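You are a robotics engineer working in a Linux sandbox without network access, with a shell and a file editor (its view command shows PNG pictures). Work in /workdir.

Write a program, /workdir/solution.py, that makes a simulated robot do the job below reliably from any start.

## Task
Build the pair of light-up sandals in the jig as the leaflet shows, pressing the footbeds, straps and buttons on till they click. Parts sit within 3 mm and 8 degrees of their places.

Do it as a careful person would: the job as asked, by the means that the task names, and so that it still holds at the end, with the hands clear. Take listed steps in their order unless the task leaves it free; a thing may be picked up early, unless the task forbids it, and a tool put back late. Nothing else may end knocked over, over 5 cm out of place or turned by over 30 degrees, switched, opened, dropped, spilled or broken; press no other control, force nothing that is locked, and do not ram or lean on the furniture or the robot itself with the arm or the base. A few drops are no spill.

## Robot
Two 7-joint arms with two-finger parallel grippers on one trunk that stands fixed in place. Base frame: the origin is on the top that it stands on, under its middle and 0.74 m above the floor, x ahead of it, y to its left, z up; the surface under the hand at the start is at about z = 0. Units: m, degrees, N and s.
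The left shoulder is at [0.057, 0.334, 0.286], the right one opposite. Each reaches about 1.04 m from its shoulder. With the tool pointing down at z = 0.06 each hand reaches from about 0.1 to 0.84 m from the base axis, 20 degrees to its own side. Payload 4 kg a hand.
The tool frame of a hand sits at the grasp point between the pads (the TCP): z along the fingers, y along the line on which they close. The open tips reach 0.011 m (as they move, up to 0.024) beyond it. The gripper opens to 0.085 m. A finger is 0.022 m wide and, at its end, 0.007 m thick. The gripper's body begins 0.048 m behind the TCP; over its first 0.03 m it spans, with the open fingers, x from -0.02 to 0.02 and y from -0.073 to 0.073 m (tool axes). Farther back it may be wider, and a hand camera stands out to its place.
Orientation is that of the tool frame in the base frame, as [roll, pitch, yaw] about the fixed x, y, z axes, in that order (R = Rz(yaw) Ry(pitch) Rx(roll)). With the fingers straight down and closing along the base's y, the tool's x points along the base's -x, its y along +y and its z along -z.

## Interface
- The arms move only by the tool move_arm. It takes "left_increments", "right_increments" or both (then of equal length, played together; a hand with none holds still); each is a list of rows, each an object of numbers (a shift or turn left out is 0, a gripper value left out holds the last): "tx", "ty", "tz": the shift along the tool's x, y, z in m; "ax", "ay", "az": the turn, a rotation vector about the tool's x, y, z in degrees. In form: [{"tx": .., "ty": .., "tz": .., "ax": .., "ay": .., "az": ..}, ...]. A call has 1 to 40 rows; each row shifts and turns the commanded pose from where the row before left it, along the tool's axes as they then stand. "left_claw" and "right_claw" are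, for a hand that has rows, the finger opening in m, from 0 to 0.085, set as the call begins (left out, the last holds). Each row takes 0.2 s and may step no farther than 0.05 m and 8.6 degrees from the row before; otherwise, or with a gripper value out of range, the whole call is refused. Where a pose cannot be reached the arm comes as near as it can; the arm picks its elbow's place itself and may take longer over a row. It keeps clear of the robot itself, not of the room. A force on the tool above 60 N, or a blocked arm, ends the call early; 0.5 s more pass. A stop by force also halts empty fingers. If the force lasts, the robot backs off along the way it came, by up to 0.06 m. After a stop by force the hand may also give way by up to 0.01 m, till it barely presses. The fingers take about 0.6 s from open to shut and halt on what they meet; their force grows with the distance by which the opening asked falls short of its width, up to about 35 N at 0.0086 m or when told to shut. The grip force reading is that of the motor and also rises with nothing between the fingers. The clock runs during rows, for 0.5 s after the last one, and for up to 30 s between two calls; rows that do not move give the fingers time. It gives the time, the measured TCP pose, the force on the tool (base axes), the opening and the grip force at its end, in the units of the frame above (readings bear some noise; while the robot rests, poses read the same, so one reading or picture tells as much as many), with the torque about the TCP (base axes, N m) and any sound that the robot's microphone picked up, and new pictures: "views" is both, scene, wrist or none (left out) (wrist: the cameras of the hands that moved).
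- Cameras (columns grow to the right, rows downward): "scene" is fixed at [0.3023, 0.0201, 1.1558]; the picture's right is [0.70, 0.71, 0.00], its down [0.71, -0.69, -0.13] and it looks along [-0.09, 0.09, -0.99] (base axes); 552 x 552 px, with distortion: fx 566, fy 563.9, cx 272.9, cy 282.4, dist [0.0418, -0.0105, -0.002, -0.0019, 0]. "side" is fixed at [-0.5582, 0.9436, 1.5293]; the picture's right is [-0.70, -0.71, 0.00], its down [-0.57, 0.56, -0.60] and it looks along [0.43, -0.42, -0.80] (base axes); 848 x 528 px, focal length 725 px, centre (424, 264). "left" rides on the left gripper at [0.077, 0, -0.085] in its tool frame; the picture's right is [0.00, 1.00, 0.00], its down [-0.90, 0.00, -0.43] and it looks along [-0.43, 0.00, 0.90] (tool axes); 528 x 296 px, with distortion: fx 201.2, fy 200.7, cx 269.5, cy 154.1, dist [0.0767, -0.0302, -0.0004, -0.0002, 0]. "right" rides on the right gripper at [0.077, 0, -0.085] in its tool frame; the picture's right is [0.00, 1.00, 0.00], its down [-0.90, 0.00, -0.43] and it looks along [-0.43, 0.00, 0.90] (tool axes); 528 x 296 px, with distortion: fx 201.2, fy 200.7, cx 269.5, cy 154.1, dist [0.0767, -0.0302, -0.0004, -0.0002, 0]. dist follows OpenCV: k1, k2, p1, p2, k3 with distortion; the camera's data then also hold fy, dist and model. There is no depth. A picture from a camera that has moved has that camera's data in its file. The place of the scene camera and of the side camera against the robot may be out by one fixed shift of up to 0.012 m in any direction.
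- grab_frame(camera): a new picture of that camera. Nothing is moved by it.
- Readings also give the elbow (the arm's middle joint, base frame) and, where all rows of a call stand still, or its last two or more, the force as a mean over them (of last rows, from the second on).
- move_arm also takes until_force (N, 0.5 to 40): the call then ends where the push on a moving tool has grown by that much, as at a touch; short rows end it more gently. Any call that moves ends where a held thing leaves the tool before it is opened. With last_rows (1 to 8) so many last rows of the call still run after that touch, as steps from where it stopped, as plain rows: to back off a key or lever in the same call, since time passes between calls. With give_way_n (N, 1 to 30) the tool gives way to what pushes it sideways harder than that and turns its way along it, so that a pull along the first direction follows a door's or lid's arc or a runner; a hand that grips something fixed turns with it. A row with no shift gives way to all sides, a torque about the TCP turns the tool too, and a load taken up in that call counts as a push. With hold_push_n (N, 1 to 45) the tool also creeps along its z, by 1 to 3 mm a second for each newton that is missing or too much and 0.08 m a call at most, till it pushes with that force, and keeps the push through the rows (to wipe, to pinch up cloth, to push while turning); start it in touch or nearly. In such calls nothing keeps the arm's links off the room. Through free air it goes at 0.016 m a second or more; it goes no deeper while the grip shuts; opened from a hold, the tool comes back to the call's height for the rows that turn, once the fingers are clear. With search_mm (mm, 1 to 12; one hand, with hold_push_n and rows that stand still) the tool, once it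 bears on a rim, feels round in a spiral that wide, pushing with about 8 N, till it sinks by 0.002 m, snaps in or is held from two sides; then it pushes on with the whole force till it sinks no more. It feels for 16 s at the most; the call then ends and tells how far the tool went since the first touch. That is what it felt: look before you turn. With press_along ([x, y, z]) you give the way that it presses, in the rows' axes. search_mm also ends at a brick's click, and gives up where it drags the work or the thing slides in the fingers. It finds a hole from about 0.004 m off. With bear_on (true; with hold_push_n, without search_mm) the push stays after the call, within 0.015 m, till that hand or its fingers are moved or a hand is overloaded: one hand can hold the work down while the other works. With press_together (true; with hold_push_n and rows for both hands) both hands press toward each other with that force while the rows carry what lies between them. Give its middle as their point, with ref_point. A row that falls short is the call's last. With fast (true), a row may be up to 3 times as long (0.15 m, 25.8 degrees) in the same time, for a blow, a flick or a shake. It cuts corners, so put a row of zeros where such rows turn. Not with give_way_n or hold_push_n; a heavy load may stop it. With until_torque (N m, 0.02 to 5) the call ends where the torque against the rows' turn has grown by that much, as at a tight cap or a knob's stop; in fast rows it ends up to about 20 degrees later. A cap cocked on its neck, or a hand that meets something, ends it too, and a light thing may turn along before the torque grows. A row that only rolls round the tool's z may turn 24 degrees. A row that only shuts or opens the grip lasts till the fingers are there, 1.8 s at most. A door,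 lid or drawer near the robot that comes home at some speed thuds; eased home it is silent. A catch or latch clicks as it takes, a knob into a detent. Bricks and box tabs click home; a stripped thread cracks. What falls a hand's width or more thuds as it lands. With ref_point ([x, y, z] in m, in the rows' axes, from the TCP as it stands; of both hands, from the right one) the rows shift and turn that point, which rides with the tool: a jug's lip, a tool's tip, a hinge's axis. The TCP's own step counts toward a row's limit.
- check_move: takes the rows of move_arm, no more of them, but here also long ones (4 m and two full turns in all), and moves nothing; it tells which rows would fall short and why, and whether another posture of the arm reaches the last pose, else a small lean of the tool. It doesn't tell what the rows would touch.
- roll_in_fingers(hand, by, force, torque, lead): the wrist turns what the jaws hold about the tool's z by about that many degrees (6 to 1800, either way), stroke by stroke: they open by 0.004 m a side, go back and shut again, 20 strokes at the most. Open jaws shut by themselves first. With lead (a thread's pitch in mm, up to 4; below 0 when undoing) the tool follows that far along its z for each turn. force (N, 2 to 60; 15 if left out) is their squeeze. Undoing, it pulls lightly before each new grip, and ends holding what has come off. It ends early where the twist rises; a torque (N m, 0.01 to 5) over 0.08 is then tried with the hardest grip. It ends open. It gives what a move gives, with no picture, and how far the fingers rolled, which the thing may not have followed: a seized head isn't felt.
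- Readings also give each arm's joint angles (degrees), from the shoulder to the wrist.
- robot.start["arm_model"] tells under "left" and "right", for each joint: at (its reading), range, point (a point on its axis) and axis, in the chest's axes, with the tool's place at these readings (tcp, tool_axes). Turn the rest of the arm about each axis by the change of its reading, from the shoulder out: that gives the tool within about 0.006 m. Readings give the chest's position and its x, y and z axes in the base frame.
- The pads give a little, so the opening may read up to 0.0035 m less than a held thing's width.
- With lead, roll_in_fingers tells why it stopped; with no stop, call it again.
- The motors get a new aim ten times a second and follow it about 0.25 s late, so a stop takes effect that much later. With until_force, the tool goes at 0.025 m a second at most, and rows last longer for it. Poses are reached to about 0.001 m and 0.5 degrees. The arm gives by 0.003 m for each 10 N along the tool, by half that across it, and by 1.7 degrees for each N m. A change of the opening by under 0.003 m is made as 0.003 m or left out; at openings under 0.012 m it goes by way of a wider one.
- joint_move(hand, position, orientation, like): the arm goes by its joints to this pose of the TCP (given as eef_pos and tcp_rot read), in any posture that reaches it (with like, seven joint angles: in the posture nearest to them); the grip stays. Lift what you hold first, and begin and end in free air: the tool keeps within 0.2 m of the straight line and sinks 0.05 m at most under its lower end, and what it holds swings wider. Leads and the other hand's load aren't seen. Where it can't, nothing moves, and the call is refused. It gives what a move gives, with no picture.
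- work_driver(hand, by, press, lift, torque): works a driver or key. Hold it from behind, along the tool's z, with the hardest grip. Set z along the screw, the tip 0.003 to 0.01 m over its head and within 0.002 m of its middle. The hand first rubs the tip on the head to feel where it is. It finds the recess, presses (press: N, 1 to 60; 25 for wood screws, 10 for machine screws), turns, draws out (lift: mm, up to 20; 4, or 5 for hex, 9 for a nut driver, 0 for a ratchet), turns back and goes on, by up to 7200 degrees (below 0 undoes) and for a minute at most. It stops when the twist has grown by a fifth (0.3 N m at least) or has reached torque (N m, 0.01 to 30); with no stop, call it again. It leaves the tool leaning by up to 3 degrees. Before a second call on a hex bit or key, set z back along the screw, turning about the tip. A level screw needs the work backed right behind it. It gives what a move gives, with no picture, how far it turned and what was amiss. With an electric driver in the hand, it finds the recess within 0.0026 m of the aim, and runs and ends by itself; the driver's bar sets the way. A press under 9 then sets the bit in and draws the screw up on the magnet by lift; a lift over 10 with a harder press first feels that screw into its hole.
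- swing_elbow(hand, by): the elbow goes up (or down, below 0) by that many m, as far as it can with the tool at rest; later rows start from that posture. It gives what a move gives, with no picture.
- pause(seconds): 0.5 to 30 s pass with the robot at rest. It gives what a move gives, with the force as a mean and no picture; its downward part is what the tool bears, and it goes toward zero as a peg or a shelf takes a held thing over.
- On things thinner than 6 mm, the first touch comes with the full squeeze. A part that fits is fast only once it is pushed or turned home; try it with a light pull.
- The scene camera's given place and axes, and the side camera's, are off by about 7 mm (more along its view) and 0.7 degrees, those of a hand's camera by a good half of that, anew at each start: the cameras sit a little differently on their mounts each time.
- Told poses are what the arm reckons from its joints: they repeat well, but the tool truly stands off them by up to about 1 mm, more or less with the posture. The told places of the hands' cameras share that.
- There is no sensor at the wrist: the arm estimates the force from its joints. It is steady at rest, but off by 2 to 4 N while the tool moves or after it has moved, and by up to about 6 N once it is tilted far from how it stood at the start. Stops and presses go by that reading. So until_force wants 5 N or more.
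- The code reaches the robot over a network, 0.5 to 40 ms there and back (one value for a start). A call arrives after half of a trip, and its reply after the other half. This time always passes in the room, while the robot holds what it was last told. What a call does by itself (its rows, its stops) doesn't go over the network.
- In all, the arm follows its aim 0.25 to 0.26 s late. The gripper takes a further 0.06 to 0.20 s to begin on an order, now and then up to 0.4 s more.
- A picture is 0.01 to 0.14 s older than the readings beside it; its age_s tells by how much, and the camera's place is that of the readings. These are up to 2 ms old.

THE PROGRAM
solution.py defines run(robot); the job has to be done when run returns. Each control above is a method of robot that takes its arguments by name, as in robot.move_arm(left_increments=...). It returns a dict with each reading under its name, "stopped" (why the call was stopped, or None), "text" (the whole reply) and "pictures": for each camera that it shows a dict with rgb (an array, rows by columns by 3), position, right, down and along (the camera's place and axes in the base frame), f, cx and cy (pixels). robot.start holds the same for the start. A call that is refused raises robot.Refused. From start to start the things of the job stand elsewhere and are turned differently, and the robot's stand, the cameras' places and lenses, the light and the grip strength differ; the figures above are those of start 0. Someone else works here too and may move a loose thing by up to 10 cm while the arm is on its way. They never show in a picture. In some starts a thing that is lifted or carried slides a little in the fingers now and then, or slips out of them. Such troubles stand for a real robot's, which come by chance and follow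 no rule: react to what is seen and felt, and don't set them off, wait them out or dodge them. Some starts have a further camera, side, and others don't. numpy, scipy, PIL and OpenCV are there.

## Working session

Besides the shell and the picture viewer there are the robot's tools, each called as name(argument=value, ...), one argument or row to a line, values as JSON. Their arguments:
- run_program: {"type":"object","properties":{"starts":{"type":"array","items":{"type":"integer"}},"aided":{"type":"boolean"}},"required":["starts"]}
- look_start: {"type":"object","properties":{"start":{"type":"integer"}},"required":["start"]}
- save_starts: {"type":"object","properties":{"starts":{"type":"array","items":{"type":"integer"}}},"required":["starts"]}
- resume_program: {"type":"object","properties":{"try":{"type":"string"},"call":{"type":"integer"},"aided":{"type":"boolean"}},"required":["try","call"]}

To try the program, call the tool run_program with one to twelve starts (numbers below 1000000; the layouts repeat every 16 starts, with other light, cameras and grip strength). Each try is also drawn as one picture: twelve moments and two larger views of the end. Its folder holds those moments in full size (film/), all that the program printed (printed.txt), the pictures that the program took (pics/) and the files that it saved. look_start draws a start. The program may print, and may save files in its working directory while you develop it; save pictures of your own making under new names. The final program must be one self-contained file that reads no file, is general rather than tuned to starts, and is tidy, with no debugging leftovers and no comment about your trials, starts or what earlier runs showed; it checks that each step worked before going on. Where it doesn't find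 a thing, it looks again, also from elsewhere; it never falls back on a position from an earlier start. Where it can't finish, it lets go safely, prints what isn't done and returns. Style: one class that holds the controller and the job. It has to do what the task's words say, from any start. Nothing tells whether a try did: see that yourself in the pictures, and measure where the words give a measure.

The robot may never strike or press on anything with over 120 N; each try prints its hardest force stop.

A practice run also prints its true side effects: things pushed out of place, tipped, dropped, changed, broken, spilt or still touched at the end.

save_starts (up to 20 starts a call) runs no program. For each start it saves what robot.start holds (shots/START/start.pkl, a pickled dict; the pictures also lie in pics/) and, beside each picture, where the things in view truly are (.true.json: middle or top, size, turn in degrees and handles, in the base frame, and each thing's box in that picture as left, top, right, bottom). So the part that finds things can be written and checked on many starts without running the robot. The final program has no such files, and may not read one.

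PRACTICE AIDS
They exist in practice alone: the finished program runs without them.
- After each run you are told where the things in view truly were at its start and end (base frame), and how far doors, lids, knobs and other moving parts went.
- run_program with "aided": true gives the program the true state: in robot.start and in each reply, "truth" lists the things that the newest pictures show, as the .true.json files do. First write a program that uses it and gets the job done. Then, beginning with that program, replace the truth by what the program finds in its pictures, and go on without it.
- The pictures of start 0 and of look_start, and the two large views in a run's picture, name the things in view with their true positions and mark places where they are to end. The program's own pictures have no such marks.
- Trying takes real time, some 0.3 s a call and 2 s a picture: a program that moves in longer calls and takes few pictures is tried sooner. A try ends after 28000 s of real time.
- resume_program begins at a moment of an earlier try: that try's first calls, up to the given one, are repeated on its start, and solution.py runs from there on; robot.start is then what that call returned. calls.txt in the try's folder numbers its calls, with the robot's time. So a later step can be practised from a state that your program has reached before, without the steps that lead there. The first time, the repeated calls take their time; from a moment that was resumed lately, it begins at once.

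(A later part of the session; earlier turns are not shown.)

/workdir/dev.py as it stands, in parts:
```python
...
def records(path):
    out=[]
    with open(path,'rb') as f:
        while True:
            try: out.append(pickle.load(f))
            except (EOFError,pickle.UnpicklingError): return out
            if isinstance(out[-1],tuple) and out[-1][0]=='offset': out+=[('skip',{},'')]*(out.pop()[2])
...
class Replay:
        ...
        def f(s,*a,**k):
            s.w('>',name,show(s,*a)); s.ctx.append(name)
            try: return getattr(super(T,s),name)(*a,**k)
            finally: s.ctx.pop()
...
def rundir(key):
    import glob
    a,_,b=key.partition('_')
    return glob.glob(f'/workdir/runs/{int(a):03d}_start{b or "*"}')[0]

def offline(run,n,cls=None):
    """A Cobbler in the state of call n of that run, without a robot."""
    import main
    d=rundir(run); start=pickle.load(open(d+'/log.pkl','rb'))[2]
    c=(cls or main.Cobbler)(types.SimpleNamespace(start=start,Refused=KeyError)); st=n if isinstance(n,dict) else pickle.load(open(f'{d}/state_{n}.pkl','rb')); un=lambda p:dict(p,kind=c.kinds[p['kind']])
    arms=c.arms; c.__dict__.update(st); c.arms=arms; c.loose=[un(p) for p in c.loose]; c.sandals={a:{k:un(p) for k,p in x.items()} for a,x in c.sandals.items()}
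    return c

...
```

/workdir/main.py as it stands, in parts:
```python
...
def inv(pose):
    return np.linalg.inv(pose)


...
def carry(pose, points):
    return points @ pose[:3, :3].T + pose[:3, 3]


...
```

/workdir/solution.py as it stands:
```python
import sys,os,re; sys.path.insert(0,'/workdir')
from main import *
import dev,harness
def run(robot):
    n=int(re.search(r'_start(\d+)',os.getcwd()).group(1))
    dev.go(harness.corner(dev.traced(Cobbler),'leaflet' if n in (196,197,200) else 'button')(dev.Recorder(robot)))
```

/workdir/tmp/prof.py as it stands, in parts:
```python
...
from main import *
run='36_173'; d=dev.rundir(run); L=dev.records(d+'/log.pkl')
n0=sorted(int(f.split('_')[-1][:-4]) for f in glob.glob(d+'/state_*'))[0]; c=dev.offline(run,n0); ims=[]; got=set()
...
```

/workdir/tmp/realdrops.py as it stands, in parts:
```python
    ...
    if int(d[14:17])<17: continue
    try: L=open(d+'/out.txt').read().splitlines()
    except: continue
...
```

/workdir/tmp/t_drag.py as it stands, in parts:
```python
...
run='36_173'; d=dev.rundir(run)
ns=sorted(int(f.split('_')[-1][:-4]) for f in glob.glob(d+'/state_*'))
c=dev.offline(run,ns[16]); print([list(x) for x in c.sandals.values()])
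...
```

run_program(
  starts=[196,197,200,201,202,204,160,161,164,165,167,169],
  aided=true,
)

```text
start 196: the program ran to its end; ended at 1209 s after 628 calls; force stops 0; side effects: none; picture: runs/038_start196/film.png
truly, at the start (base frame, m): left outsole middle [0.277, 0.146, 0.009], turned -105.0 degrees; light module middle [0.233, 0.487, 0.004], turned -132.0 degrees; arch shank middle [0.166, 0.462, 0.004], turned -95.0 degrees; ball cushion middle [0.412, 0.001, 0.004], turned -57.0 degrees; right outsole middle [0.241, -0.221, 0.009], turned -95.0 degrees; light module middle [0.123, -0.419, 0.004], turned 166.0 degrees; arch shank middle [0.221, -0.426, 0.004], turned -102.0 degrees; ball cushion middle [0.345, -0.54, 0.004], turned 91.0 degrees; left footbed middle [0.296, -0.331, 0.005], turned -93.0 degrees; toe strap middle [0.24, 0.349, 0.025], turned -49.0 degrees; flower button middle [0.475, 0.289, 0.005], turned 29.0 degrees; instep strap middle [0.079, 0.248, 0.03], turned 173.0 degrees; round button middle [0.418, 0.263, 0.005], turned -20.0 degrees; heel strap middle [0.346, 0.454, 0.023], turned 127.0 degrees; right footbed middle [0.251, 0.258, 0.005], turned -90.0 degrees; toe strap middle [0.44, -0.464, 0.025], turned -35.0 degrees
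truly, at the end (base frame, m): left outsole middle [0.277, 0.023, 0.019], turned -90.0 degrees; light module middle [0.221, 0.023, 0.019], turned 90.0 degrees; arch shank middle [0.265, 0.023, 0.019], turned 90.0 degrees; ball cushion middle [0.317, 0.023, 0.019], turned -57.0 degrees; right outsole middle [0.276, -0.083, 0.019], turned -90.0 degrees; light module middle [0.22, -0.083, 0.019], turned -90.0 degrees; arch shank middle [0.264, -0.083, 0.019], turned -89.0 degrees; ball cushion middle [0.316, -0.083, 0.019], turned -147.0 degrees; left footbed middle [0.296, -0.331, 0.005], turned -93.0 degrees; toe strap middle [0.24, 0.349, 0.025], turned -49.0 degrees; flower button middle [0.475, 0.289, 0.005], turned 29.0 degrees; instep strap middle [0.079, 0.248, 0.03], turned 173.0 degrees; round button middle [0.418, 0.263, 0.005], turned -20.0 degrees; heel strap middle [0.346, 0.454, 0.023], turned 127.0 degrees; right footbed middle [0.251, 0.258, 0.005], turned -90.0 degrees; toe strap middle [0.44, -0.464, 0.025], turned -35.0 degrees
ok 100 l light 188s 
ok 202 r light 168s 
ok 291 l arch 221s #354 it isn't where it was
ok 407 r arch 176s 
ok 493 l ball 115s 
ok 560 r ball 114s 
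refusals 0 real 1444

start 197: the program ran to its end; ended at 1381 s after 665 calls; force stops 0; side effects: none; picture: runs/038_start197/film.png
truly, at the start (base frame, m): left outsole middle [0.274, 0.087, 0.009], turned -91.0 degrees; light module middle [0.163, 0.368, 0.004], turned -150.0 degrees; arch shank middle [0.284, 0.366, 0.004], turned -107.0 degrees; ball cushion middle [0.346, 0.323, 0.004], turned -56.0 degrees; right outsole middle [0.274, -0.257, 0.009], turned -86.0 degrees; light module middle [0.323, -0.54, 0.004], turned 86.0 degrees; arch shank middle [0.176, -0.544, 0.004], turned -102.0 degrees; ball cushion middle [0.468, -0.373, 0.004], turned 174.0 degrees; left footbed middle [0.294, -0.36, 0.005], turned -91.0 degrees; toe strap middle [0.401, 0.055, 0.025], turned 68.0 degrees; flower button middle [0.293, 0.287, 0.005], turned -30.0 degrees; instep strap middle [0.082, 0.057, 0.03], turned 36.0 degrees; round button middle [0.115, -0.003, 0.005], turned -167.0 degrees; heel strap middle [0.153, 0.244, 0.023], turned 52.0 degrees; right footbed middle [0.29, 0.19, 0.005], turned -83.0 degrees; toe strap middle [0.217, -0.438, 0.025], turned -159.0 degrees
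truly, at the end (base frame, m): left outsole middle [0.276, -0.027, 0.019], turned -90.0 degrees; light module middle [0.22, -0.027, 0.019], turned -90.0 degrees; arch shank middle [0.265, -0.027, 0.019], turned -90.0 degrees; ball cushion middle [0.317, -0.027, 0.019], turned 116.0 degrees; right outsole middle [0.277, -0.133, 0.019], turned -90.0 degrees; light module middle [0.221, -0.132, 0.019], turned -89.0 degrees; arch shank middle [0.266, -0.133, 0.019], turned 90.0 degrees; ball cushion middle [0.318, -0.132, 0.019], turned -79.0 degrees; left footbed middle [0.294, -0.36, 0.005], turned -91.0 degrees; toe strap middle [0.401, 0.055, 0.025], turned 68.0 degrees; flower button middle [0.293, 0.287, 0.005], turned -30.0 degrees; instep strap middle [0.082, 0.057, 0.03], turned 36.0 degrees; round button middle [0.115, -0.003, 0.005], turned -167.0 degrees; heel strap middle [0.153, 0.244, 0.023], turned 52.0 degrees; right footbed middle [0.29, 0.19, 0.005], turned -83.0 degrees; toe strap middle [0.217, -0.438, 0.025], turned -159.0 degrees
ok 97 l light 208s 
ok 200 r light 294s 
ok 330 l arch 163s 
ok 414 r arch 190s 
ok 500 l ball 122s 
ok 567 r ball 198s 
refusals 0 real 1681

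start 200: the program ran to its end; ended at 1394 s after 654 calls; force stops 0; side effects: none; picture: runs/038_start200/film.png
truly, at the start (base frame, m): left outsole middle [0.237, 0.232, 0.009], turned -96.0 degrees; light module middle [0.377, 0.322, 0.004], turned 105.0 degrees; arch shank middle [0.319, 0.493, 0.004], turned -131.0 degrees; ball cushion middle [0.387, 0.543, 0.004], turned -122.0 degrees; right outsole middle [0.281, -0.094, 0.009], turned -86.0 degrees; light module middle [0.187, -0.3, 0.004], turned 132.0 degrees; arch shank middle [0.274, -0.35, 0.004], turned -102.0 degrees; ball cushion middle [0.339, -0.331, 0.004], turned -140.0 degrees; left footbed middle [0.294, -0.209, 0.005], turned -72.0 degrees; toe strap middle [0.146, 0.556, 0.025], turned -17.0 degrees; flower button middle [0.33, 0.446, 0.005], turned -77.0 degrees; instep strap middle [0.266, 0.603, 0.03], turned 112.0 degrees; round button middle [0.467, 0.44, 0.005], turned -59.0 degrees; heel strap middle [0.094, 0.465, 0.023], turned -106.0 degrees; right footbed middle [0.256, 0.336, 0.005], turned -96.0 degrees; toe strap middle [0.196, -0.461, 0.025], turned -45.0 degrees
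truly, at the end (base frame, m): left outsole middle [0.276, 0.123, 0.019], turned -90.0 degrees; light module middle [0.22, 0.123, 0.019], turned 90.0 degrees; arch shank middle [0.265, 0.123, 0.019], turned -90.0 degrees; ball cushion middle [0.316, 0.123, 0.019], turned -32.0 degrees; right outsole middle [0.277, 0.017, 0.019], turned -89.0 degrees; light module middle [0.221, 0.016, 0.019], turned -90.0 degrees; arch shank middle [0.266, 0.017, 0.019], turned -90.0 degrees; ball cushion middle [0.317, 0.018, 0.019], turned 54.0 degrees; left footbed middle [0.294, -0.209, 0.005], turned -72.0 degrees; toe strap middle [0.146, 0.556, 0.025], turned -17.0 degrees; flower button middle [0.33, 0.446, 0.005], turned -77.0 degrees; instep strap middle [0.266, 0.603, 0.03], turned 112.0 degrees; round button middle [0.467, 0.44, 0.005], turned -59.0 degrees; heel strap middle [0.094, 0.465, 0.023], turned -106.0 degrees; right footbed middle [0.256, 0.336, 0.005], turned -96.0 degrees; toe strap middle [0.196, -0.461, 0.025], turned -45.0 degrees
ok 145 l light 128s 
ok 210 r light 328s #250 the fingers didn't get
ok 360 l arch 130s 
ok 424 r arch 113s 
ok 489 l ball 136s 
ok 554 r ball 204s 
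refusals 0 real 1683

start 201: the program ran to its end; ended at 1500 s after 761 calls; force stops 0; side effects: none; picture: runs/038_start201/film.png
truly, at the start (base frame, m): left outsole middle [0.209, -0.016, 0.009], turned -100.0 degrees; light module middle [0.04, -0.102, 0.004], turned 63.0 degrees; arch shank middle [0.239, 0.262, 0.004], turned -64.0 degrees; ball cushion middle [0.372, 0.367, 0.004], turned 139.0 degrees; right outsole middle [0.271, -0.362, 0.009], turned -106.0 degrees; light module middle [0.183, -0.689, 0.004], turned 68.0 degrees; arch shank middle [0.119, -0.621, 0.004], turned -48.0 degrees; ball cushion middle [0.174, -0.583, 0.004], turned -178.0 degrees; left footbed middle [0.22, -0.497, 0.005], turned -77.0 degrees; toe strap middle [0.429, 0.091, 0.025], turned 85.0 degrees; flower button middle [0.024, 0.104, 0.005], turned -36.0 degrees; instep strap middle [0.011, 0.241, 0.03], turned 75.0 degrees; round button middle [0.381, -0.01, 0.005], turned 64.0 degrees; heel strap middle [0.189, 0.353, 0.023], turned -1.0 degrees; right footbed middle [0.209, 0.119, 0.005], turned -71.0 degrees; toe strap middle [0.382, -0.621, 0.025], turned 17.0 degrees
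truly, at the end (base frame, m): left outsole middle [0.227, -0.127, 0.019], turned -90.0 degrees; light module middle [0.04, -0.102, 0.004], turned 63.0 degrees; arch shank middle [0.239, 0.262, 0.004], turned -64.0 degrees; ball cushion middle [0.372, 0.367, 0.004], turned 139.0 degrees; right outsole middle [0.227, -0.233, 0.019], turned -90.0 degrees; light module middle [0.183, -0.689, 0.004], turned 68.0 degrees; arch shank middle [0.119, -0.621, 0.004], turned -48.0 degrees; ball cushion middle [0.174, -0.583, 0.004], turned -178.0 degrees; left footbed middle [0.227, -0.127, 0.029], turned -90.0 degrees; toe strap middle [0.266, -0.127, 0.044], turned 90.0 degrees; flower button middle [0.024, 0.104, 0.005], turned -36.0 degrees; instep strap middle [0.224, -0.127, 0.049], turned -90.0 degrees; round button middle [0.246, -0.151, 0.039], turned -8.0 degrees; heel strap middle [0.161, -0.127, 0.042], turned -91.0 degrees; right footbed middle [0.227, -0.233, 0.029], turned -90.0 degrees; toe strap middle [0.266, -0.233, 0.044], turned 90.0 degrees
FAIL 541 l round 408s #577 no hand can get at it; #595 no hand can get at it; #613 no hand can get at it; #631 no hand can get at it; drag; #660 no hand can get at it; drag; #685 no hand can get at it
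TIME 685 r round button #713 it isn't where it was; #737 it slipped out of the ; #755 no hand can get at it
gave up
refusals 0 real 1956

start 202: the program ran to its end; ended at 1513 s after 774 calls; force stops 0; side effects: as toe button l is still touched; as heel l is still touched; picture: runs/038_start202/film.png
truly, at the start (base frame, m): left outsole middle [0.191, 0.047, 0.009], turned -83.0 degrees; light module middle [0.111, 0.26, 0.004], turned -69.0 degrees; arch shank middle [0.336, 0.246, 0.004], turned -125.0 degrees; ball cushion middle [0.423, 0.355, 0.004], turned -4.0 degrees; right outsole middle [0.23, -0.29, 0.009], turned -81.0 degrees; light module middle [0.124, -0.491, 0.004], turned -15.0 degrees; arch shank middle [0.215, -0.531, 0.004], turned -109.0 degrees; ball cushion middle [0.11, -0.564, 0.004], turned 177.0 degrees; left footbed middle [0.242, -0.409, 0.005], turned -110.0 degrees; toe strap middle [0.406, 0.088, 0.025], turned 125.0 degrees; flower button middle [0.35, 0.423, 0.005], turned 107.0 degrees; instep strap middle [0.319, 0.169, 0.03], turned 33.0 degrees; round button middle [0.43, -0.117, 0.005], turned -4.0 degrees; heel strap middle [0.456, 0.26, 0.023], turned 175.0 degrees; right footbed middle [0.187, 0.172, 0.005], turned -90.0 degrees; toe strap middle [0.276, -0.665, 0.025], turned 25.0 degrees
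truly, at the end (base frame, m): left outsole middle [0.4, 0.085, 0.068], turned -55.0 degrees; light module middle [0.111, 0.26, 0.004], turned -69.0 degrees; arch shank middle [0.336, 0.246, 0.004], turned -125.0 degrees; ball cushion middle [0.423, 0.355, 0.004], turned -4.0 degrees; right outsole middle [0.277, -0.183, 0.019], turned -90.0 degrees; light module middle [0.124, -0.491, 0.004], turned -15.0 degrees; arch shank middle [0.215, -0.531, 0.004], turned -109.0 degrees; ball cushion middle [0.11, -0.564, 0.004], turned 177.0 degrees; left footbed middle [0.404, 0.086, 0.077], turned -55.0 degrees; toe strap middle [0.438, 0.11, 0.077], turned 126.0 degrees; flower button middle [0.397, 0.08, 0.115], turned 165.0 degrees; instep strap middle [0.41, 0.085, 0.097], turned 126.0 degrees; round button middle [0.289, 0.016, 0.005], turned 48.0 degrees; heel strap middle [0.362, 0.048, 0.112], turned -54.0 degrees; right footbed middle [0.277, -0.183, 0.029], turned -90.0 degrees; toe strap middle [0.316, -0.183, 0.044], turned 90.0 degrees
FAIL 423 l round 427s #459 no hand can get at it; #477 no hand can get at it; #496 no hand can get at it; #514 no hand can get at it; drag; #557 no hand can get at it; drag; #586 no hand can get at it
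FAIL 586 r round 345s #622 no hand can get at it; #639 no hand can get at it; #656 no hand can get at it; #671 no hand can get at it; drag; #702 no hand can get at it; drag; #729 no hand can get at it
TIME 729 l flower button #747 it slipped out of the 
gave up
refusals 0 real 1933

start 204: the program ran to its end; ended at 1508 s after 795 calls; force stops 0; side effects: none; picture: runs/038_start204/film.png
truly, at the start (base frame, m): left outsole middle [0.302, 0.261, 0.009], turned -93.0 degrees; light module middle [0.545, 0.43, 0.004], turned 11.0 degrees; arch shank middle [0.125, 0.422, 0.004], turned -79.0 degrees; ball cushion middle [0.368, 0.535, 0.004], turned 65.0 degrees; right outsole middle [0.346, -0.089, 0.009], turned -108.0 degrees; light module middle [0.369, -0.487, 0.004], turned 166.0 degrees; arch shank middle [0.268, -0.392, 0.004], turned -52.0 degrees; ball cushion middle [0.442, -0.3, 0.004], turned 6.0 degrees; left footbed middle [0.339, -0.223, 0.005], turned -96.0 degrees; toe strap middle [0.043, 0.434, 0.025], turned -147.0 degrees; flower button middle [0.456, 0.326, 0.005], turned -84.0 degrees; instep strap middle [0.171, 0.357, 0.03], turned -106.0 degrees; round button middle [0.507, 0.335, 0.005], turned -93.0 degrees; heel strap middle [0.232, 0.585, 0.023], turned -148.0 degrees; right footbed middle [0.308, 0.39, 0.005], turned -54.0 degrees; toe strap middle [0.325, -0.327, 0.025], turned 76.0 degrees
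truly, at the end (base frame, m): left outsole middle [0.275, 0.123, 0.019], turned -90.0 degrees; light module middle [0.545, 0.43, 0.004], turned 11.0 degrees; arch shank middle [0.125, 0.422, 0.004], turned -79.0 degrees; ball cushion middle [0.368, 0.535, 0.004], turned 65.0 degrees; right outsole middle [0.277, 0.017, 0.019], turned -90.0 degrees; light module middle [0.369, -0.487, 0.004], turned 166.0 degrees; arch shank middle [0.268, -0.392, 0.004], turned -52.0 degrees; ball cushion middle [0.442, -0.3, 0.004], turned 6.0 degrees; left footbed middle [0.276, 0.123, 0.029], turned -90.0 degrees; toe strap middle [0.314, 0.123, 0.044], turned 90.0 degrees; flower button middle [0.284, 0.127, 0.043], turned -105.0 degrees; instep strap middle [0.272, 0.123, 0.049], turned -91.0 degrees; round button middle [0.272, 0.123, 0.08], turned -3.0 degrees; heel strap middle [0.21, 0.123, 0.042], turned -91.0 degrees; right footbed middle [0.277, 0.017, 0.029], turned -90.0 degrees; toe strap middle [0.316, 0.017, 0.044], turned 90.0 degrees
ok 480 l round 287s 
ok 609 r round 210s 
TIME 704 l flower button #722 it slipped out of the ; #755 no hand can get at it; #773 no hand can get at it; #791 no hand can get at it
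gave up
refusals 0 real 1855

start 160: the program ran to its end; ended at 1511 s after 743 calls; force stops 0; side effects: as toe button l is still touched; picture: runs/038_start160/film.png
truly, at the start (base frame, m): left outsole middle [0.219, 0.353, 0.009], turned -96.0 degrees; light module middle [0.244, 0.709, 0.004], turned -136.0 degrees; arch shank middle [0.336, 0.633, 0.004], turned -110.0 degrees; ball cushion middle [0.079, 0.432, 0.004], turned -171.0 degrees; right outsole middle [0.334, 0.018, 0.009], turned -98.0 degrees; light module middle [0.378, -0.252, 0.004], turned -174.0 degrees; arch shank middle [0.331, -0.254, 0.004], turned -91.0 degrees; ball cushion middle [0.098, -0.084, 0.004], turned 46.0 degrees; left footbed middle [0.271, -0.118, 0.005], turned -94.0 degrees; toe strap middle [0.116, 0.641, 0.025], turned -154.0 degrees; flower button middle [0.387, 0.501, 0.005], turned -124.0 degrees; instep strap middle [0.418, 0.196, 0.03], turned -137.0 degrees; round button middle [0.449, 0.099, 0.005], turned -141.0 degrees; heel strap middle [0.432, 0.434, 0.023], turned -68.0 degrees; right footbed middle [0.268, 0.486, 0.005], turned -61.0 degrees; toe strap middle [0.509, -0.094, 0.025], turned 177.0 degrees
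truly, at the end (base frame, m): left outsole middle [0.277, 0.223, 0.019], turned -90.0 degrees; light module middle [0.244, 0.709, 0.004], turned -136.0 degrees; arch shank middle [0.336, 0.633, 0.004], turned -110.0 degrees; ball cushion middle [0.079, 0.432, 0.004], turned -171.0 degrees; right outsole middle [0.277, 0.117, 0.019], turned -90.0 degrees; light module middle [0.378, -0.252, 0.004], turned -174.0 degrees; arch shank middle [0.331, -0.254, 0.004], turned -91.0 degrees; ball cushion middle [0.098, -0.084, 0.004], turned 46.0 degrees; left footbed middle [0.277, 0.223, 0.029], turned -90.0 degrees; toe strap middle [0.316, 0.223, 0.044], turned 90.0 degrees; flower button middle [0.368, -0.131, 0.115], turned -119.0 degrees; instep strap middle [0.274, 0.223, 0.049], turned -90.0 degrees; round button middle [0.274, 0.223, 0.08], turned -90.0 degrees; heel strap middle [0.211, 0.223, 0.042], turned -90.0 degrees; right footbed middle [0.277, 0.117, 0.029], turned -90.0 degrees; toe strap middle [0.316, 0.117, 0.044], turned -90.0 degrees
ok 445 l round 208s 
FAIL 540 r round 431s #576 no hand can get at it; #594 no hand can get at it; #612 no hand can get at it; #630 no hand can get at it; drag; #658 no hand can get at it; drag; #684 no hand can get at it
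TIME 684 l flower button #703 it slipped out of the 
gave up
refusals 5 real 1898

start 161: the program ran to its end; ended at 1520 s after 734 calls; force stops 0; side effects: none; picture: runs/038_start161/film.png
truly, at the start (base frame, m): left outsole middle [0.272, 0.24, 0.009], turned -92.0 degrees; light module middle [0.092, 0.41, 0.004], turned -144.0 degrees; arch shank middle [0.248, 0.574, 0.004], turned -110.0 degrees; ball cushion middle [0.009, 0.466, 0.004], turned -24.0 degrees; right outsole middle [0.316, -0.083, 0.009], turned -91.0 degrees; light module middle [0.266, -0.425, 0.004], turned -28.0 degrees; arch shank middle [0.168, -0.404, 0.004], turned -49.0 degrees; ball cushion middle [0.493, -0.369, 0.004], turned 133.0 degrees; left footbed middle [0.216, -0.212, 0.005], turned -123.0 degrees; toe strap middle [0.116, 0.585, 0.025], turned 108.0 degrees; flower button middle [0.195, 0.435, 0.005], turned -122.0 degrees; instep strap middle [0.417, 0.279, 0.03], turned 43.0 degrees; round button middle [0.212, 0.508, 0.005], turned -42.0 degrees; heel strap middle [0.333, 0.498, 0.023], turned -97.0 degrees; right footbed middle [0.345, 0.384, 0.005], turned -89.0 degrees; toe strap middle [0.187, -0.495, 0.025], turned -164.0 degrees
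truly, at the end (base frame, m): left outsole middle [0.276, 0.123, 0.019], turned -90.0 degrees; light module middle [0.092, 0.41, 0.004], turned -144.0 degrees; arch shank middle [0.248, 0.574, 0.004], turned -110.0 degrees; ball cushion middle [0.009, 0.466, 0.004], turned -24.0 degrees; right outsole middle [0.276, 0.017, 0.019], turned -90.0 degrees; light module middle [0.266, -0.425, 0.004], turned -28.0 degrees; arch shank middle [0.168, -0.404, 0.004], turned -49.0 degrees; ball cushion middle [0.493, -0.369, 0.004], turned 133.0 degrees; left footbed middle [0.276, 0.123, 0.029], turned -90.0 degrees; toe strap middle [0.315, 0.123, 0.044], turned -91.0 degrees; flower button middle [0.195, 0.435, 0.005], turned -122.0 degrees; instep strap middle [0.273, 0.123, 0.049], turned 89.0 degrees; round button middle [0.394, -0.139, 0.005], turned 2.0 degrees; heel strap middle [0.211, 0.123, 0.042], turned -90.0 degrees; right footbed middle [0.276, 0.017, 0.029], turned -90.0 degrees; toe strap middle [0.315, 0.017, 0.044], turned -90.0 degrees
FAIL 478 l round 490s #534 no hand can get at it; #553 no hand can get at it; #571 no hand can get at it; drag; #598 no hand can get at it; drag; #620 no hand can get at it; drag; #647 no hand can get at it
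TIME 647 r round button #665 it slipped out of the 
gave up
refusals 0 real 1893

start 164: the program ran to its end; ended at 1504 s after 806 calls; force stops 0; side effects: none; picture: runs/038_start164/film.png
truly, at the start (base frame, m): left outsole middle [0.277, 0.146, 0.009], turned -105.0 degrees; light module middle [0.233, 0.487, 0.004], turned -132.0 degrees; arch shank middle [0.166, 0.462, 0.004], turned -95.0 degrees; ball cushion middle [0.412, 0.001, 0.004], turned -57.0 degrees; right outsole middle [0.241, -0.221, 0.009], turned -95.0 degrees; light module middle [0.123, -0.419, 0.004], turned 166.0 degrees; arch shank middle [0.221, -0.426, 0.004], turned -102.0 degrees; ball cushion middle [0.345, -0.54, 0.004], turned 91.0 degrees; left footbed middle [0.296, -0.331, 0.005], turned -93.0 degrees; toe strap middle [0.24, 0.349, 0.025], turned -49.0 degrees; flower button middle [0.475, 0.289, 0.005], turned 29.0 degrees; instep strap middle [0.079, 0.248, 0.03], turned 173.0 degrees; round button middle [0.418, 0.263, 0.005], turned -20.0 degrees; heel strap middle [0.346, 0.454, 0.023], turned 127.0 degrees; right footbed middle [0.251, 0.258, 0.005], turned -90.0 degrees; toe strap middle [0.44, -0.464, 0.025], turned -35.0 degrees
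truly, at the end (base frame, m): left outsole middle [0.276, 0.023, 0.019], turned -90.0 degrees; light module middle [0.233, 0.487, 0.004], turned -132.0 degrees; arch shank middle [0.166, 0.462, 0.004], turned -95.0 degrees; ball cushion middle [0.412, 0.001, 0.004], turned -57.0 degrees; right outsole middle [0.275, -0.083, 0.019], turned -90.0 degrees; arch shank middle [0.221, -0.426, 0.004], turned -102.0 degrees; ball cushion middle [0.345, -0.54, 0.004], turned 91.0 degrees; left footbed middle [0.276, 0.023, 0.029], turned -91.0 degrees; toe strap middle [0.315, 0.023, 0.044], turned -90.0 degrees; flower button middle [0.315, 0.023, 0.069], turned 30.0 degrees; instep strap middle [0.273, 0.023, 0.049], turned 90.0 degrees; round button middle [0.273, 0.023, 0.08], turned 22.0 degrees; heel strap middle [0.211, 0.023, 0.042], turned -90.0 degrees; right footbed middle [0.275, -0.083, 0.029], turned -90.0 degrees; toe strap middle [0.314, -0.083, 0.044], turned 89.0 degrees; flower button middle [0.277, -0.096, 0.039], turned -142.0 degrees
ok 435 l round 304s 
ok 559 r round 170s 
ok 651 l flower 184s 
TIME 745 r flower button #763 it slipped out of the ; #787 no hand can get at it
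gave up
refusals 0 real 1835

start 165: the program ran to its end; ended at 1503 s after 762 calls; force stops 0; side effects: none; picture: runs/038_start165/film.png
truly, at the start (base frame, m): left outsole middle [0.274, 0.087, 0.009], turned -91.0 degrees; light module middle [0.163, 0.368, 0.004], turned -150.0 degrees; arch shank middle [0.284, 0.366, 0.004], turned -107.0 degrees; ball cushion middle [0.346, 0.323, 0.004], turned -56.0 degrees; right outsole middle [0.274, -0.257, 0.009], turned -86.0 degrees; light module middle [0.323, -0.54, 0.004], turned 86.0 degrees; arch shank middle [0.176, -0.544, 0.004], turned -102.0 degrees; ball cushion middle [0.468, -0.373, 0.004], turned 174.0 degrees; left footbed middle [0.294, -0.36, 0.005], turned -91.0 degrees; toe strap middle [0.401, 0.055, 0.025], turned 68.0 degrees; flower button middle [0.293, 0.287, 0.005], turned -30.0 degrees; instep strap middle [0.082, 0.057, 0.03], turned 36.0 degrees; round button middle [0.115, -0.003, 0.005], turned -167.0 degrees; heel strap middle [0.153, 0.244, 0.023], turned 52.0 degrees; right footbed middle [0.29, 0.19, 0.005], turned -83.0 degrees; toe strap middle [0.217, -0.438, 0.025], turned -159.0 degrees
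truly, at the end (base frame, m): left outsole middle [0.275, -0.027, 0.019], turned -90.0 degrees; light module middle [0.163, 0.368, 0.004], turned -150.0 degrees; arch shank middle [0.284, 0.366, 0.004], turned -107.0 degrees; ball cushion middle [0.346, 0.323, 0.004], turned -56.0 degrees; right outsole middle [0.275, -0.133, 0.019], turned -89.0 degrees; light module middle [0.323, -0.54, 0.004], turned 86.0 degrees; ball cushion middle [0.468, -0.373, 0.004], turned 174.0 degrees; left footbed middle [0.275, -0.027, 0.029], turned -90.0 degrees; toe strap middle [0.314, -0.027, 0.044], turned 90.0 degrees; flower button middle [0.309, -0.036, 0.039], turned -32.0 degrees; instep strap middle [0.272, -0.027, 0.049], turned 90.0 degrees; round button middle [0.272, -0.027, 0.08], turned 30.0 degrees; heel strap middle [0.21, -0.027, 0.042], turned -90.0 degrees; right footbed middle [0.275, -0.133, 0.029], turned -89.0 degrees; toe strap middle [0.314, -0.133, 0.044], turned -90.0 degrees; flower button middle [0.439, -0.554, 0.005], turned 146.0 degrees
ok 476 l round 152s 
FAIL 557 r round 396s #593 no hand can get at it; #611 no hand can get at it; #629 no hand can get at it; #647 no hand can get at it; drag; #675 no hand can get at it; drag; #700 no hand can get at it
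TIME 700 l flower button #718 it slipped out of the ; #738 no hand can get at it
gave up
refusals 0 real 1891

start 167: the program ran to its end; ended at 1503 s after 764 calls; force stops 0; side effects: none; picture: runs/038_start167/film.png
truly, at the start (base frame, m): left outsole middle [0.258, 0.072, 0.009], turned -88.0 degrees; light module middle [0.189, 0.299, 0.004], turned -42.0 degrees; arch shank middle [0.26, 0.372, 0.004], turned -124.0 degrees; ball cushion middle [0.314, 0.294, 0.004], turned 6.0 degrees; right outsole middle [0.218, -0.277, 0.009], turned -89.0 degrees; light module middle [0.389, -0.518, 0.004], turned -107.0 degrees; arch shank middle [0.14, -0.515, 0.004], turned -111.0 degrees; ball cushion middle [0.299, -0.509, 0.004], turned -12.0 degrees; left footbed middle [0.256, -0.382, 0.005], turned -89.0 degrees; toe strap middle [0.178, 0.44, 0.025], turned -42.0 degrees; flower button middle [-0.018, 0.24, 0.005], turned -30.0 degrees; instep strap middle [0.446, 0.177, 0.03], turned -116.0 degrees; round button middle [0.283, 0.428, 0.005], turned 72.0 degrees; heel strap middle [-0.043, 0.095, 0.023], turned 180.0 degrees; right footbed middle [0.25, 0.198, 0.005], turned -99.0 degrees; toe strap middle [0.312, -0.588, 0.025], turned -166.0 degrees
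truly, at the end (base frame, m): left outsole middle [0.225, -0.027, 0.019], turned -90.0 degrees; light module middle [0.189, 0.299, 0.004], turned -42.0 degrees; arch shank middle [0.26, 0.372, 0.004], turned -124.0 degrees; ball cushion middle [0.314, 0.294, 0.004], turned 6.0 degrees; right outsole middle [0.226, -0.133, 0.019], turned -90.0 degrees; light module middle [0.389, -0.518, 0.004], turned -107.0 degrees; arch shank middle [0.14, -0.515, 0.004], turned -111.0 degrees; ball cushion middle [0.299, -0.509, 0.004], turned -12.0 degrees; left footbed middle [0.225, -0.027, 0.029], turned -91.0 degrees; toe strap middle [0.264, -0.027, 0.044], turned -90.0 degrees; flower button middle [-0.018, 0.24, 0.005], turned -30.0 degrees; instep strap middle [0.222, -0.027, 0.049], turned -90.0 degrees; round button middle [0.222, -0.027, 0.08], turned -148.0 degrees; heel strap middle [0.16, -0.027, 0.042], turned -91.0 degrees; right footbed middle [0.226, -0.133, 0.029], turned -90.0 degrees; toe strap middle [0.265, -0.133, 0.044], turned -90.0 degrees
ok 497 l round 546s 
TIME 717 r round button #735 it slipped out of the ; #753 no hand can get at it
gave up
refusals 2 real 1851

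start 169: the program ran to its end; ended at 1506 s after 749 calls; force stops 0; side effects: none; picture: runs/038_start169/film.png
truly, at the start (base frame, m): left outsole middle [0.209, -0.016, 0.009], turned -100.0 degrees; light module middle [0.04, -0.102, 0.004], turned 63.0 degrees; arch shank middle [0.239, 0.262, 0.004], turned -64.0 degrees; ball cushion middle [0.372, 0.367, 0.004], turned 139.0 degrees; right outsole middle [0.271, -0.362, 0.009], turned -106.0 degrees; light module middle [0.183, -0.689, 0.004], turned 68.0 degrees; arch shank middle [0.119, -0.621, 0.004], turned -48.0 degrees; ball cushion middle [0.174, -0.583, 0.004], turned -178.0 degrees; left footbed middle [0.22, -0.497, 0.005], turned -77.0 degrees; toe strap middle [0.429, 0.091, 0.025], turned 85.0 degrees; flower button middle [0.024, 0.104, 0.005], turned -36.0 degrees; instep strap middle [0.011, 0.241, 0.03], turned 75.0 degrees; round button middle [0.381, -0.01, 0.005], turned 64.0 degrees; heel strap middle [0.189, 0.353, 0.023], turned -1.0 degrees; right footbed middle [0.209, 0.119, 0.005], turned -71.0 degrees; toe strap middle [0.382, -0.621, 0.025], turned 17.0 degrees
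truly, at the end (base frame, m): left outsole middle [0.227, -0.126, 0.019], turned -90.0 degrees; light module middle [0.04, -0.102, 0.004], turned 63.0 degrees; arch shank middle [0.239, 0.262, 0.004], turned -64.0 degrees; ball cushion middle [0.372, 0.367, 0.004], turned 139.0 degrees; right outsole middle [0.227, -0.233, 0.019], turned -90.0 degrees; light module middle [0.183, -0.689, 0.004], turned 68.0 degrees; arch shank middle [0.119, -0.621, 0.004], turned -48.0 degrees; left footbed middle [0.227, -0.126, 0.029], turned -90.0 degrees; toe strap middle [0.266, -0.127, 0.044], turned 89.0 degrees; flower button middle [0.024, 0.104, 0.005], turned -36.0 degrees; instep strap middle [0.224, -0.126, 0.049], turned -90.0 degrees; round button middle [0.082, -0.224, 0.008], turned 146.0 degrees; heel strap middle [0.161, -0.126, 0.042], turned -90.0 degrees; right footbed middle [0.227, -0.233, 0.029], turned -90.0 degrees; toe strap middle [0.266, -0.233, 0.044], turned 90.0 degrees; flower button middle [0.425, -0.128, 0.005], turned -126.0 degrees
FAIL 529 l round 404s #566 no hand can get at it; #584 no hand can get at it; #602 no hand can get at it; #621 no hand can get at it; drag; #638 no hand can get at it; drag; #669 no hand can get at it
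TIME 669 r round button #708 it slipped out of the ; #734 the fingers didn't get
gave up
refusals 2 real 1903
```

```bash
cd /workdir; cp main_035.py solution.py; cat > tmp/drags.py <<'E'
import sys,re,dev,main,numpy as np,glob
from main import *
for s in sys.argv[2:]:
    run=sys.argv[1]+'_'+s; d=dev.rundir(run); L=dev.records(d+'/log.pkl')
    c=dev.offline(run,sorted(int(f.split('_')[-1][:-4]) for f in glob.glob(d+'/state_*'))[0]); J=inv(c.jig); ev=[]
    for l in open(d+'/out.txt'):
        n=int(l[:4]); t=re.sub(r'\s+',' ',l[18:]).replace('[ ','[').replace(' ]',']').strip()
        if t.startswith('DROP'): ev.append((n,'DROP'))
        if t.startswith('DRAG'): ev.append((n,'DRAG at '+str((carry(J,np.array(re.findall(r'-?\d+',t),float)/1e3)*1e3).round())))
        if t.startswith('drag') : ev.append((n,t[:75]+' '+('STOP' if 'stopped' in t else '')))
    first=min([n for n,t in ev]); seen=[]
    for i,(nm,kw,out) in enumerate(L):
        if isinstance(out,str): continue
        for t in out.get('truth') or []:
            if 'button' in str(t.get('name')):
                p=carry(J,np.array(t['centre']))*1e3
                if abs(p[0])<130 and abs(p[1])<130 and p[2]<60 and not any(abs(p-k).max()<1.5 for k in seen):
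                    seen.append(p); side=-53.36 if p[0]<0 else 53.36
                    ev.append((i+.5,f"   TRUE {t['name']} jig {p.round()} sandal x {p[0]-side:.0f} tilt {t['tilt']}"))
    print('==',run)
    for n,t in sorted(ev,key=lambda e:e[0]): print(int(n),t)
E
./py tmp/drags.py 38 201 202 160 161 165 169 204 164 167
```

```text
== 38_201
556 DROP
557    TRUE round button jig [-44.  19.  39.] sandal x 10 tilt 0
649 DRAG at [-44.  19.  40.]
651 drag l z165.4 err [0.38 -0.1 -0.08] F [1.1, 2.2, 1.6] w85.3 g 0.1 
652 drag l z105.4 err [-0.02 -0.4 -0.08] F [1.9, 1.4, 2.0] w85.3 g 0.1 
653 drag l z59.9 err [0.38 0.1 -0.58] F [0.5, 0.6, 2.7] w85.3 g 0.0 
659 drag l z53.3 err [-0.31 0.09 -0.2] F [0.7, 1.5, 2.4] w85.3 g 0.0 
659    TRUE round button jig [-41.  19.  42.] sandal x 13 tilt 90
674 DRAG at [-41.  19.  43.]
676 drag l z170.4 err [-0.25 -0.29 -0.3] F [1.1, 0.8, 0.9] w85.3 g 0.1 
677 drag l z110.4 err [0.05 0.01 -0.3] F [1.4, 1.7, 1.7] w85.3 g 0.2 
678 drag l z65.1 err [-0.05 0.01 -0.6] F [1.1, 0.8, 2.0] w85.3 g 0.1 
684 drag l z57.3 err [-0.24 -0.31 -0.8] F [1.1, 1.3, 1.8] w85.3 g 0.1 
684    TRUE round button jig [-29.  20.  39.] sandal x 25 tilt 180
734 DROP
== 38_202
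438 DROP
439    TRUE round button jig [-58.  19.  39.] sandal x -5 tilt 0
547 DRAG at [-59.  18.  39.]
549 drag l z177.2 err [-0.04 0.13 0.07] F [0.6, -0.9, -0.3] w31.6 g 0.1 
550 drag l z116.8 err [0.06 0.03 -0.33] F [0.6, -1.2, 4.1] w31.6 g 0.0 
551 drag l z71.5 err [-0.14 0.43 -0.63] F [0.8, -1.8, 0.4] w31.6 g 0.1 
556 drag l z65.6 err [-0.16 0.76 -0.5] F [0.4, -4.0, 0.1] w31.6 g 0.1 
556    TRUE round button jig [-66.  15.  42.] sandal x -13 tilt 87
576 DRAG at [-65.  16.  42.]
578 drag l z180.5 err [-0.43 0.09 0.09] F [-0.7, -1.9, 0.0] w32.4 g 0.0 
579 drag l z120.4 err [-0.23 -0.11 -0.01] F [1.3, -1.4, 2.4] w32.4 g 0.0 
580 drag l z74.8 err [-0.23 -0.41 -0.61] F [0.8, -0.7, 0.2] w32.4 g 0.0 
585 drag l z70.3 err [0.04 -0.47 -0.4] F [1.8, -3.1, 0.5] w32.4 g 0.2 
585    TRUE round button jig [-76.  13.  39.] sandal x -23 tilt 180
601 DROP
690 DRAG at [-76.  13.  40.]
692 drag l z178.7 err [0.36 -0.12 -0.19] F [1.1, -1.8, -0.5] w32.4 g 0.0 
693 drag l z119.0 err [0.16 -0.12 0.11] F [0.1, -1.6, 3.6] w32.4 g 0.1 
694 drag l z73.4 err [-0.04 -0.42 -0.49] F [-0.1, -0.9, 1.4] w32.4 g 0.0 
701 drag l z65.5 err [0.24 -0.81 -0.3] F [0.5, -2.5, -1.2] w32.4 g 0.0 
701    TRUE round button jig [-83.  14.  36.] sandal x -30 tilt 136
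717 DRAG at [-83.  14.  37.]
719 drag l z178.1 err [0.14 -0.22 -0.14] F [1.1, -1.5, -0.7] w32.4 g 0.1 
720 drag l z118.1 err [-0.26 -0.42 -0.14] F [0.0, -1.8, 2.0] w32.4 g 0.0 
721 drag l z72.8 err [-0.06 -0.52 -0.44] F [-0.9, -1.8, 2.1] w32.4 g 0.0 
728 drag l z64.2 err [0.16 -0.4 -0.8] F [0.1, -2.6, -0.5] w32.4 g 0.0 
744 DROP
745    TRUE flower button jig [-63. -20.  39.] sandal x -10 tilt 0
772    TRUE flower button jig [-64. -20.  49.] sandal x -11 tilt 1
== 38_160
460 DROP
555 DROP
648 DRAG at [63. 19. 39.]
650 drag r z164.2 err [-0.09 -0.26 0.39] F [-0.6, 0.5, -3.5] w85.1 g 0.1 
651 drag r z103.7 err [0.01 -0.16 -0.11] F [-1.0, 1.4, 0.5] w85.1 g 0.1 
652 drag r z58.3 err [-0.09 -0.16 -0.51] F [-1.3, 0.7, -2.0] w85.1 g 0.0 
657 drag r z51.8 err [-0.47 -0.93 -1.4] F [-0.5, 0.0, -1.6] w85.1 g 0.1 
672 DRAG at [70. 21. 41.]
674 drag r z166.6 err [-0.06 0.02 0.18] F [1.4, -0.8, -2.4] w85.1 g 0.1 
675 drag r z106.2 err [0.04 0.22 -0.22] F [0.0, 0.1, -0.4] w85.1 g 0.0 
676 drag r z61.4 err [-0.16 -0.38 -0.02] F [-1.0, -0.2, 0.4] w85.1 g 0.1 
683 drag r z53.0 err [0.59 0.7 -0.3] F [1.0, 1.5, -1.4] w85.1 g 0.1 
700 DROP
== 38_161
513 DROP
514    TRUE round button jig [-45.  18.  39.] sandal x 9 tilt 0
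588 DRAG at [-45.  18.  39.]
590 drag l z179.9 err [-0.2 0.09 -0.06] F [-0.2, -0.4, -0.3] w32.3 g 0.1 
591 drag l z119.6 err [-0.18 0.49 -0.36] F [0.2, 0.0, -1.1] w32.3 g 0.1 
592 drag l z74.2 err [-0.25 -0.41 -0.76] F [0.5, -0.2, -0.7] w32.3 g 0.1 
597 drag l z67.8 err [-0.3 -0.47 -1.] F [0.1, -0.2, -1.1] w32.3 g 0.0 
597    TRUE round button jig [-34.  14.  42.] sandal x 20 tilt 87
613 DRAG at [-35.  14.  41.]
615 drag l z178.4 err [0.08 0.09 -0.32] F [1.1, -0.1, -1.3] w32.0 g 0.1 
616 drag l z118.8 err [-0.02 0.49 0.08] F [-0.5, -0.7, -0.3] w32.0 g 0.1 
617 drag l z73.3 err [0.08 -0.01 -0.42] F [-0.5, -0.5, 0.2] w32.0 g 0.1 
637 DRAG at [-37.  14.  43.]
639 drag l z180.9 err [0.2 -0.34 0.08] F [-0.9, -1.0, -0.8] w32.3 g 0.1 
640 drag l z120.7 err [-0.2 0.66 -0.12] F [0.4, -0.5, -0.6] w32.3 g 0.0 
641 drag l z75.7 err [0.1 0.26 -0.12] F [-0.7, 0.1, 0.1] w32.3 g 0.1 
646 drag l z70.8 err [-0.18 0.48 0.3] F [0.2, 0.5, -0.7] w32.3 g 0.1 
646    TRUE round button jig [-14. -14.  23.] sandal x 40 tilt 87
662 DROP
691    TRUE round button jig [-14. -13.  33.] sandal x 40 tilt 87
== 38_165
509 DROP
572 DROP
665 DRAG at [41. 19. 39.]
667 drag r z177.2 err [0.22 0.03 0.17] F [-1.2, -0.9, -1.2] w32.1 g 0.2 
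668 drag r z117.0 err [-0.18 0.23 -0.03] F [-2.5, 0.1, -0.2] w32.1 g 0.1 
669 drag r z71.5 err [0.62 -0.07 -0.53] F [-0.5, 0.0, -0.6] w32.1 g 0.1 
674 drag r z67.6 err [0. 0. 0.] F [-2.9, -0.2, 2.2] w32.4 g 1.5 {'stopped': "st STOP
690 DRAG at [40. 19. 39.]
692 drag r z176.5 err [-0.43 0.17 -0.28] F [-1.8, 0.1, -0.8] w31.5 g 0.1 
693 drag r z116.8 err [-0.53 0.17 0.02] F [-1.2, -0.3, 0.9] w31.5 g 0.0 
694 drag r z71.3 err [0.17 0.47 -0.48] F [-1.7, -2.6, -0.4] w31.5 g 0.1 
699 drag r z67.7 err [0. 0. 0.] F [-1.8, -0.5, 3.3] w32.1 g 0.7 {'stopped': "st STOP
715 DROP
716    TRUE flower button jig [-44.  33.  39.] sandal x 10 tilt 0
== 38_169
544 DROP
545    TRUE round button jig [-18. -25.  20.] sandal x 35 tilt 180
638 DRAG at [-19. -25.  22.]
655 DRAG at [-19. -24.  23.]
657 drag l z164.5 err [0.24 -0.22 -0.16] F [-0.1, -3.6, -1.1] w0.0 g 32.3 
658 drag l z104.4 err [0.44 -0.02 -0.26] F [0.9, -2.0, 0.0] w0.0 g 32.0 
659 drag l z59.1 err [0.24 0.68 -0.56] F [0.9, -3.6, -0.3] w0.0 g 31.7 
668 drag l z49.2 err [0.75 0.56 1.6] F [1.9, -1.7, 2.8] w0.0 g 31.6 
668    TRUE round button jig [ -7. -25.  20.] sandal x 46 tilt 179
705 DROP
== 38_204
495 DROP
496    TRUE round button jig [-118.   34.    8.] sandal x -65 tilt 90
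525    TRUE round button jig [-118.   33.   19.] sandal x -65 tilt 91
626 DROP
719 DROP
720    TRUE flower button jig [-57.   9.  43.] sandal x -4 tilt 68
== 38_164
450 DROP
451    TRUE round button jig [  7. -69.  20.] sandal x -47 tilt 180
477    TRUE round button jig [  7. -68.  30.] sandal x -47 tilt 180
575 DROP
667 DROP
668    TRUE flower button jig [11. 78. 26.] sandal x -43 tilt 132
695    TRUE flower button jig [11. 78. 36.] sandal x -43 tilt 131
760 DROP
== 38_167
514 DROP
515    TRUE round button jig [-6. 31. 20.] sandal x 47 tilt 180
541    TRUE round button jig [-6. 30. 23.] sandal x 47 tilt 175
543    TRUE round button jig [-6. 30. 34.] sandal x 47 tilt 175
732 DROP
```

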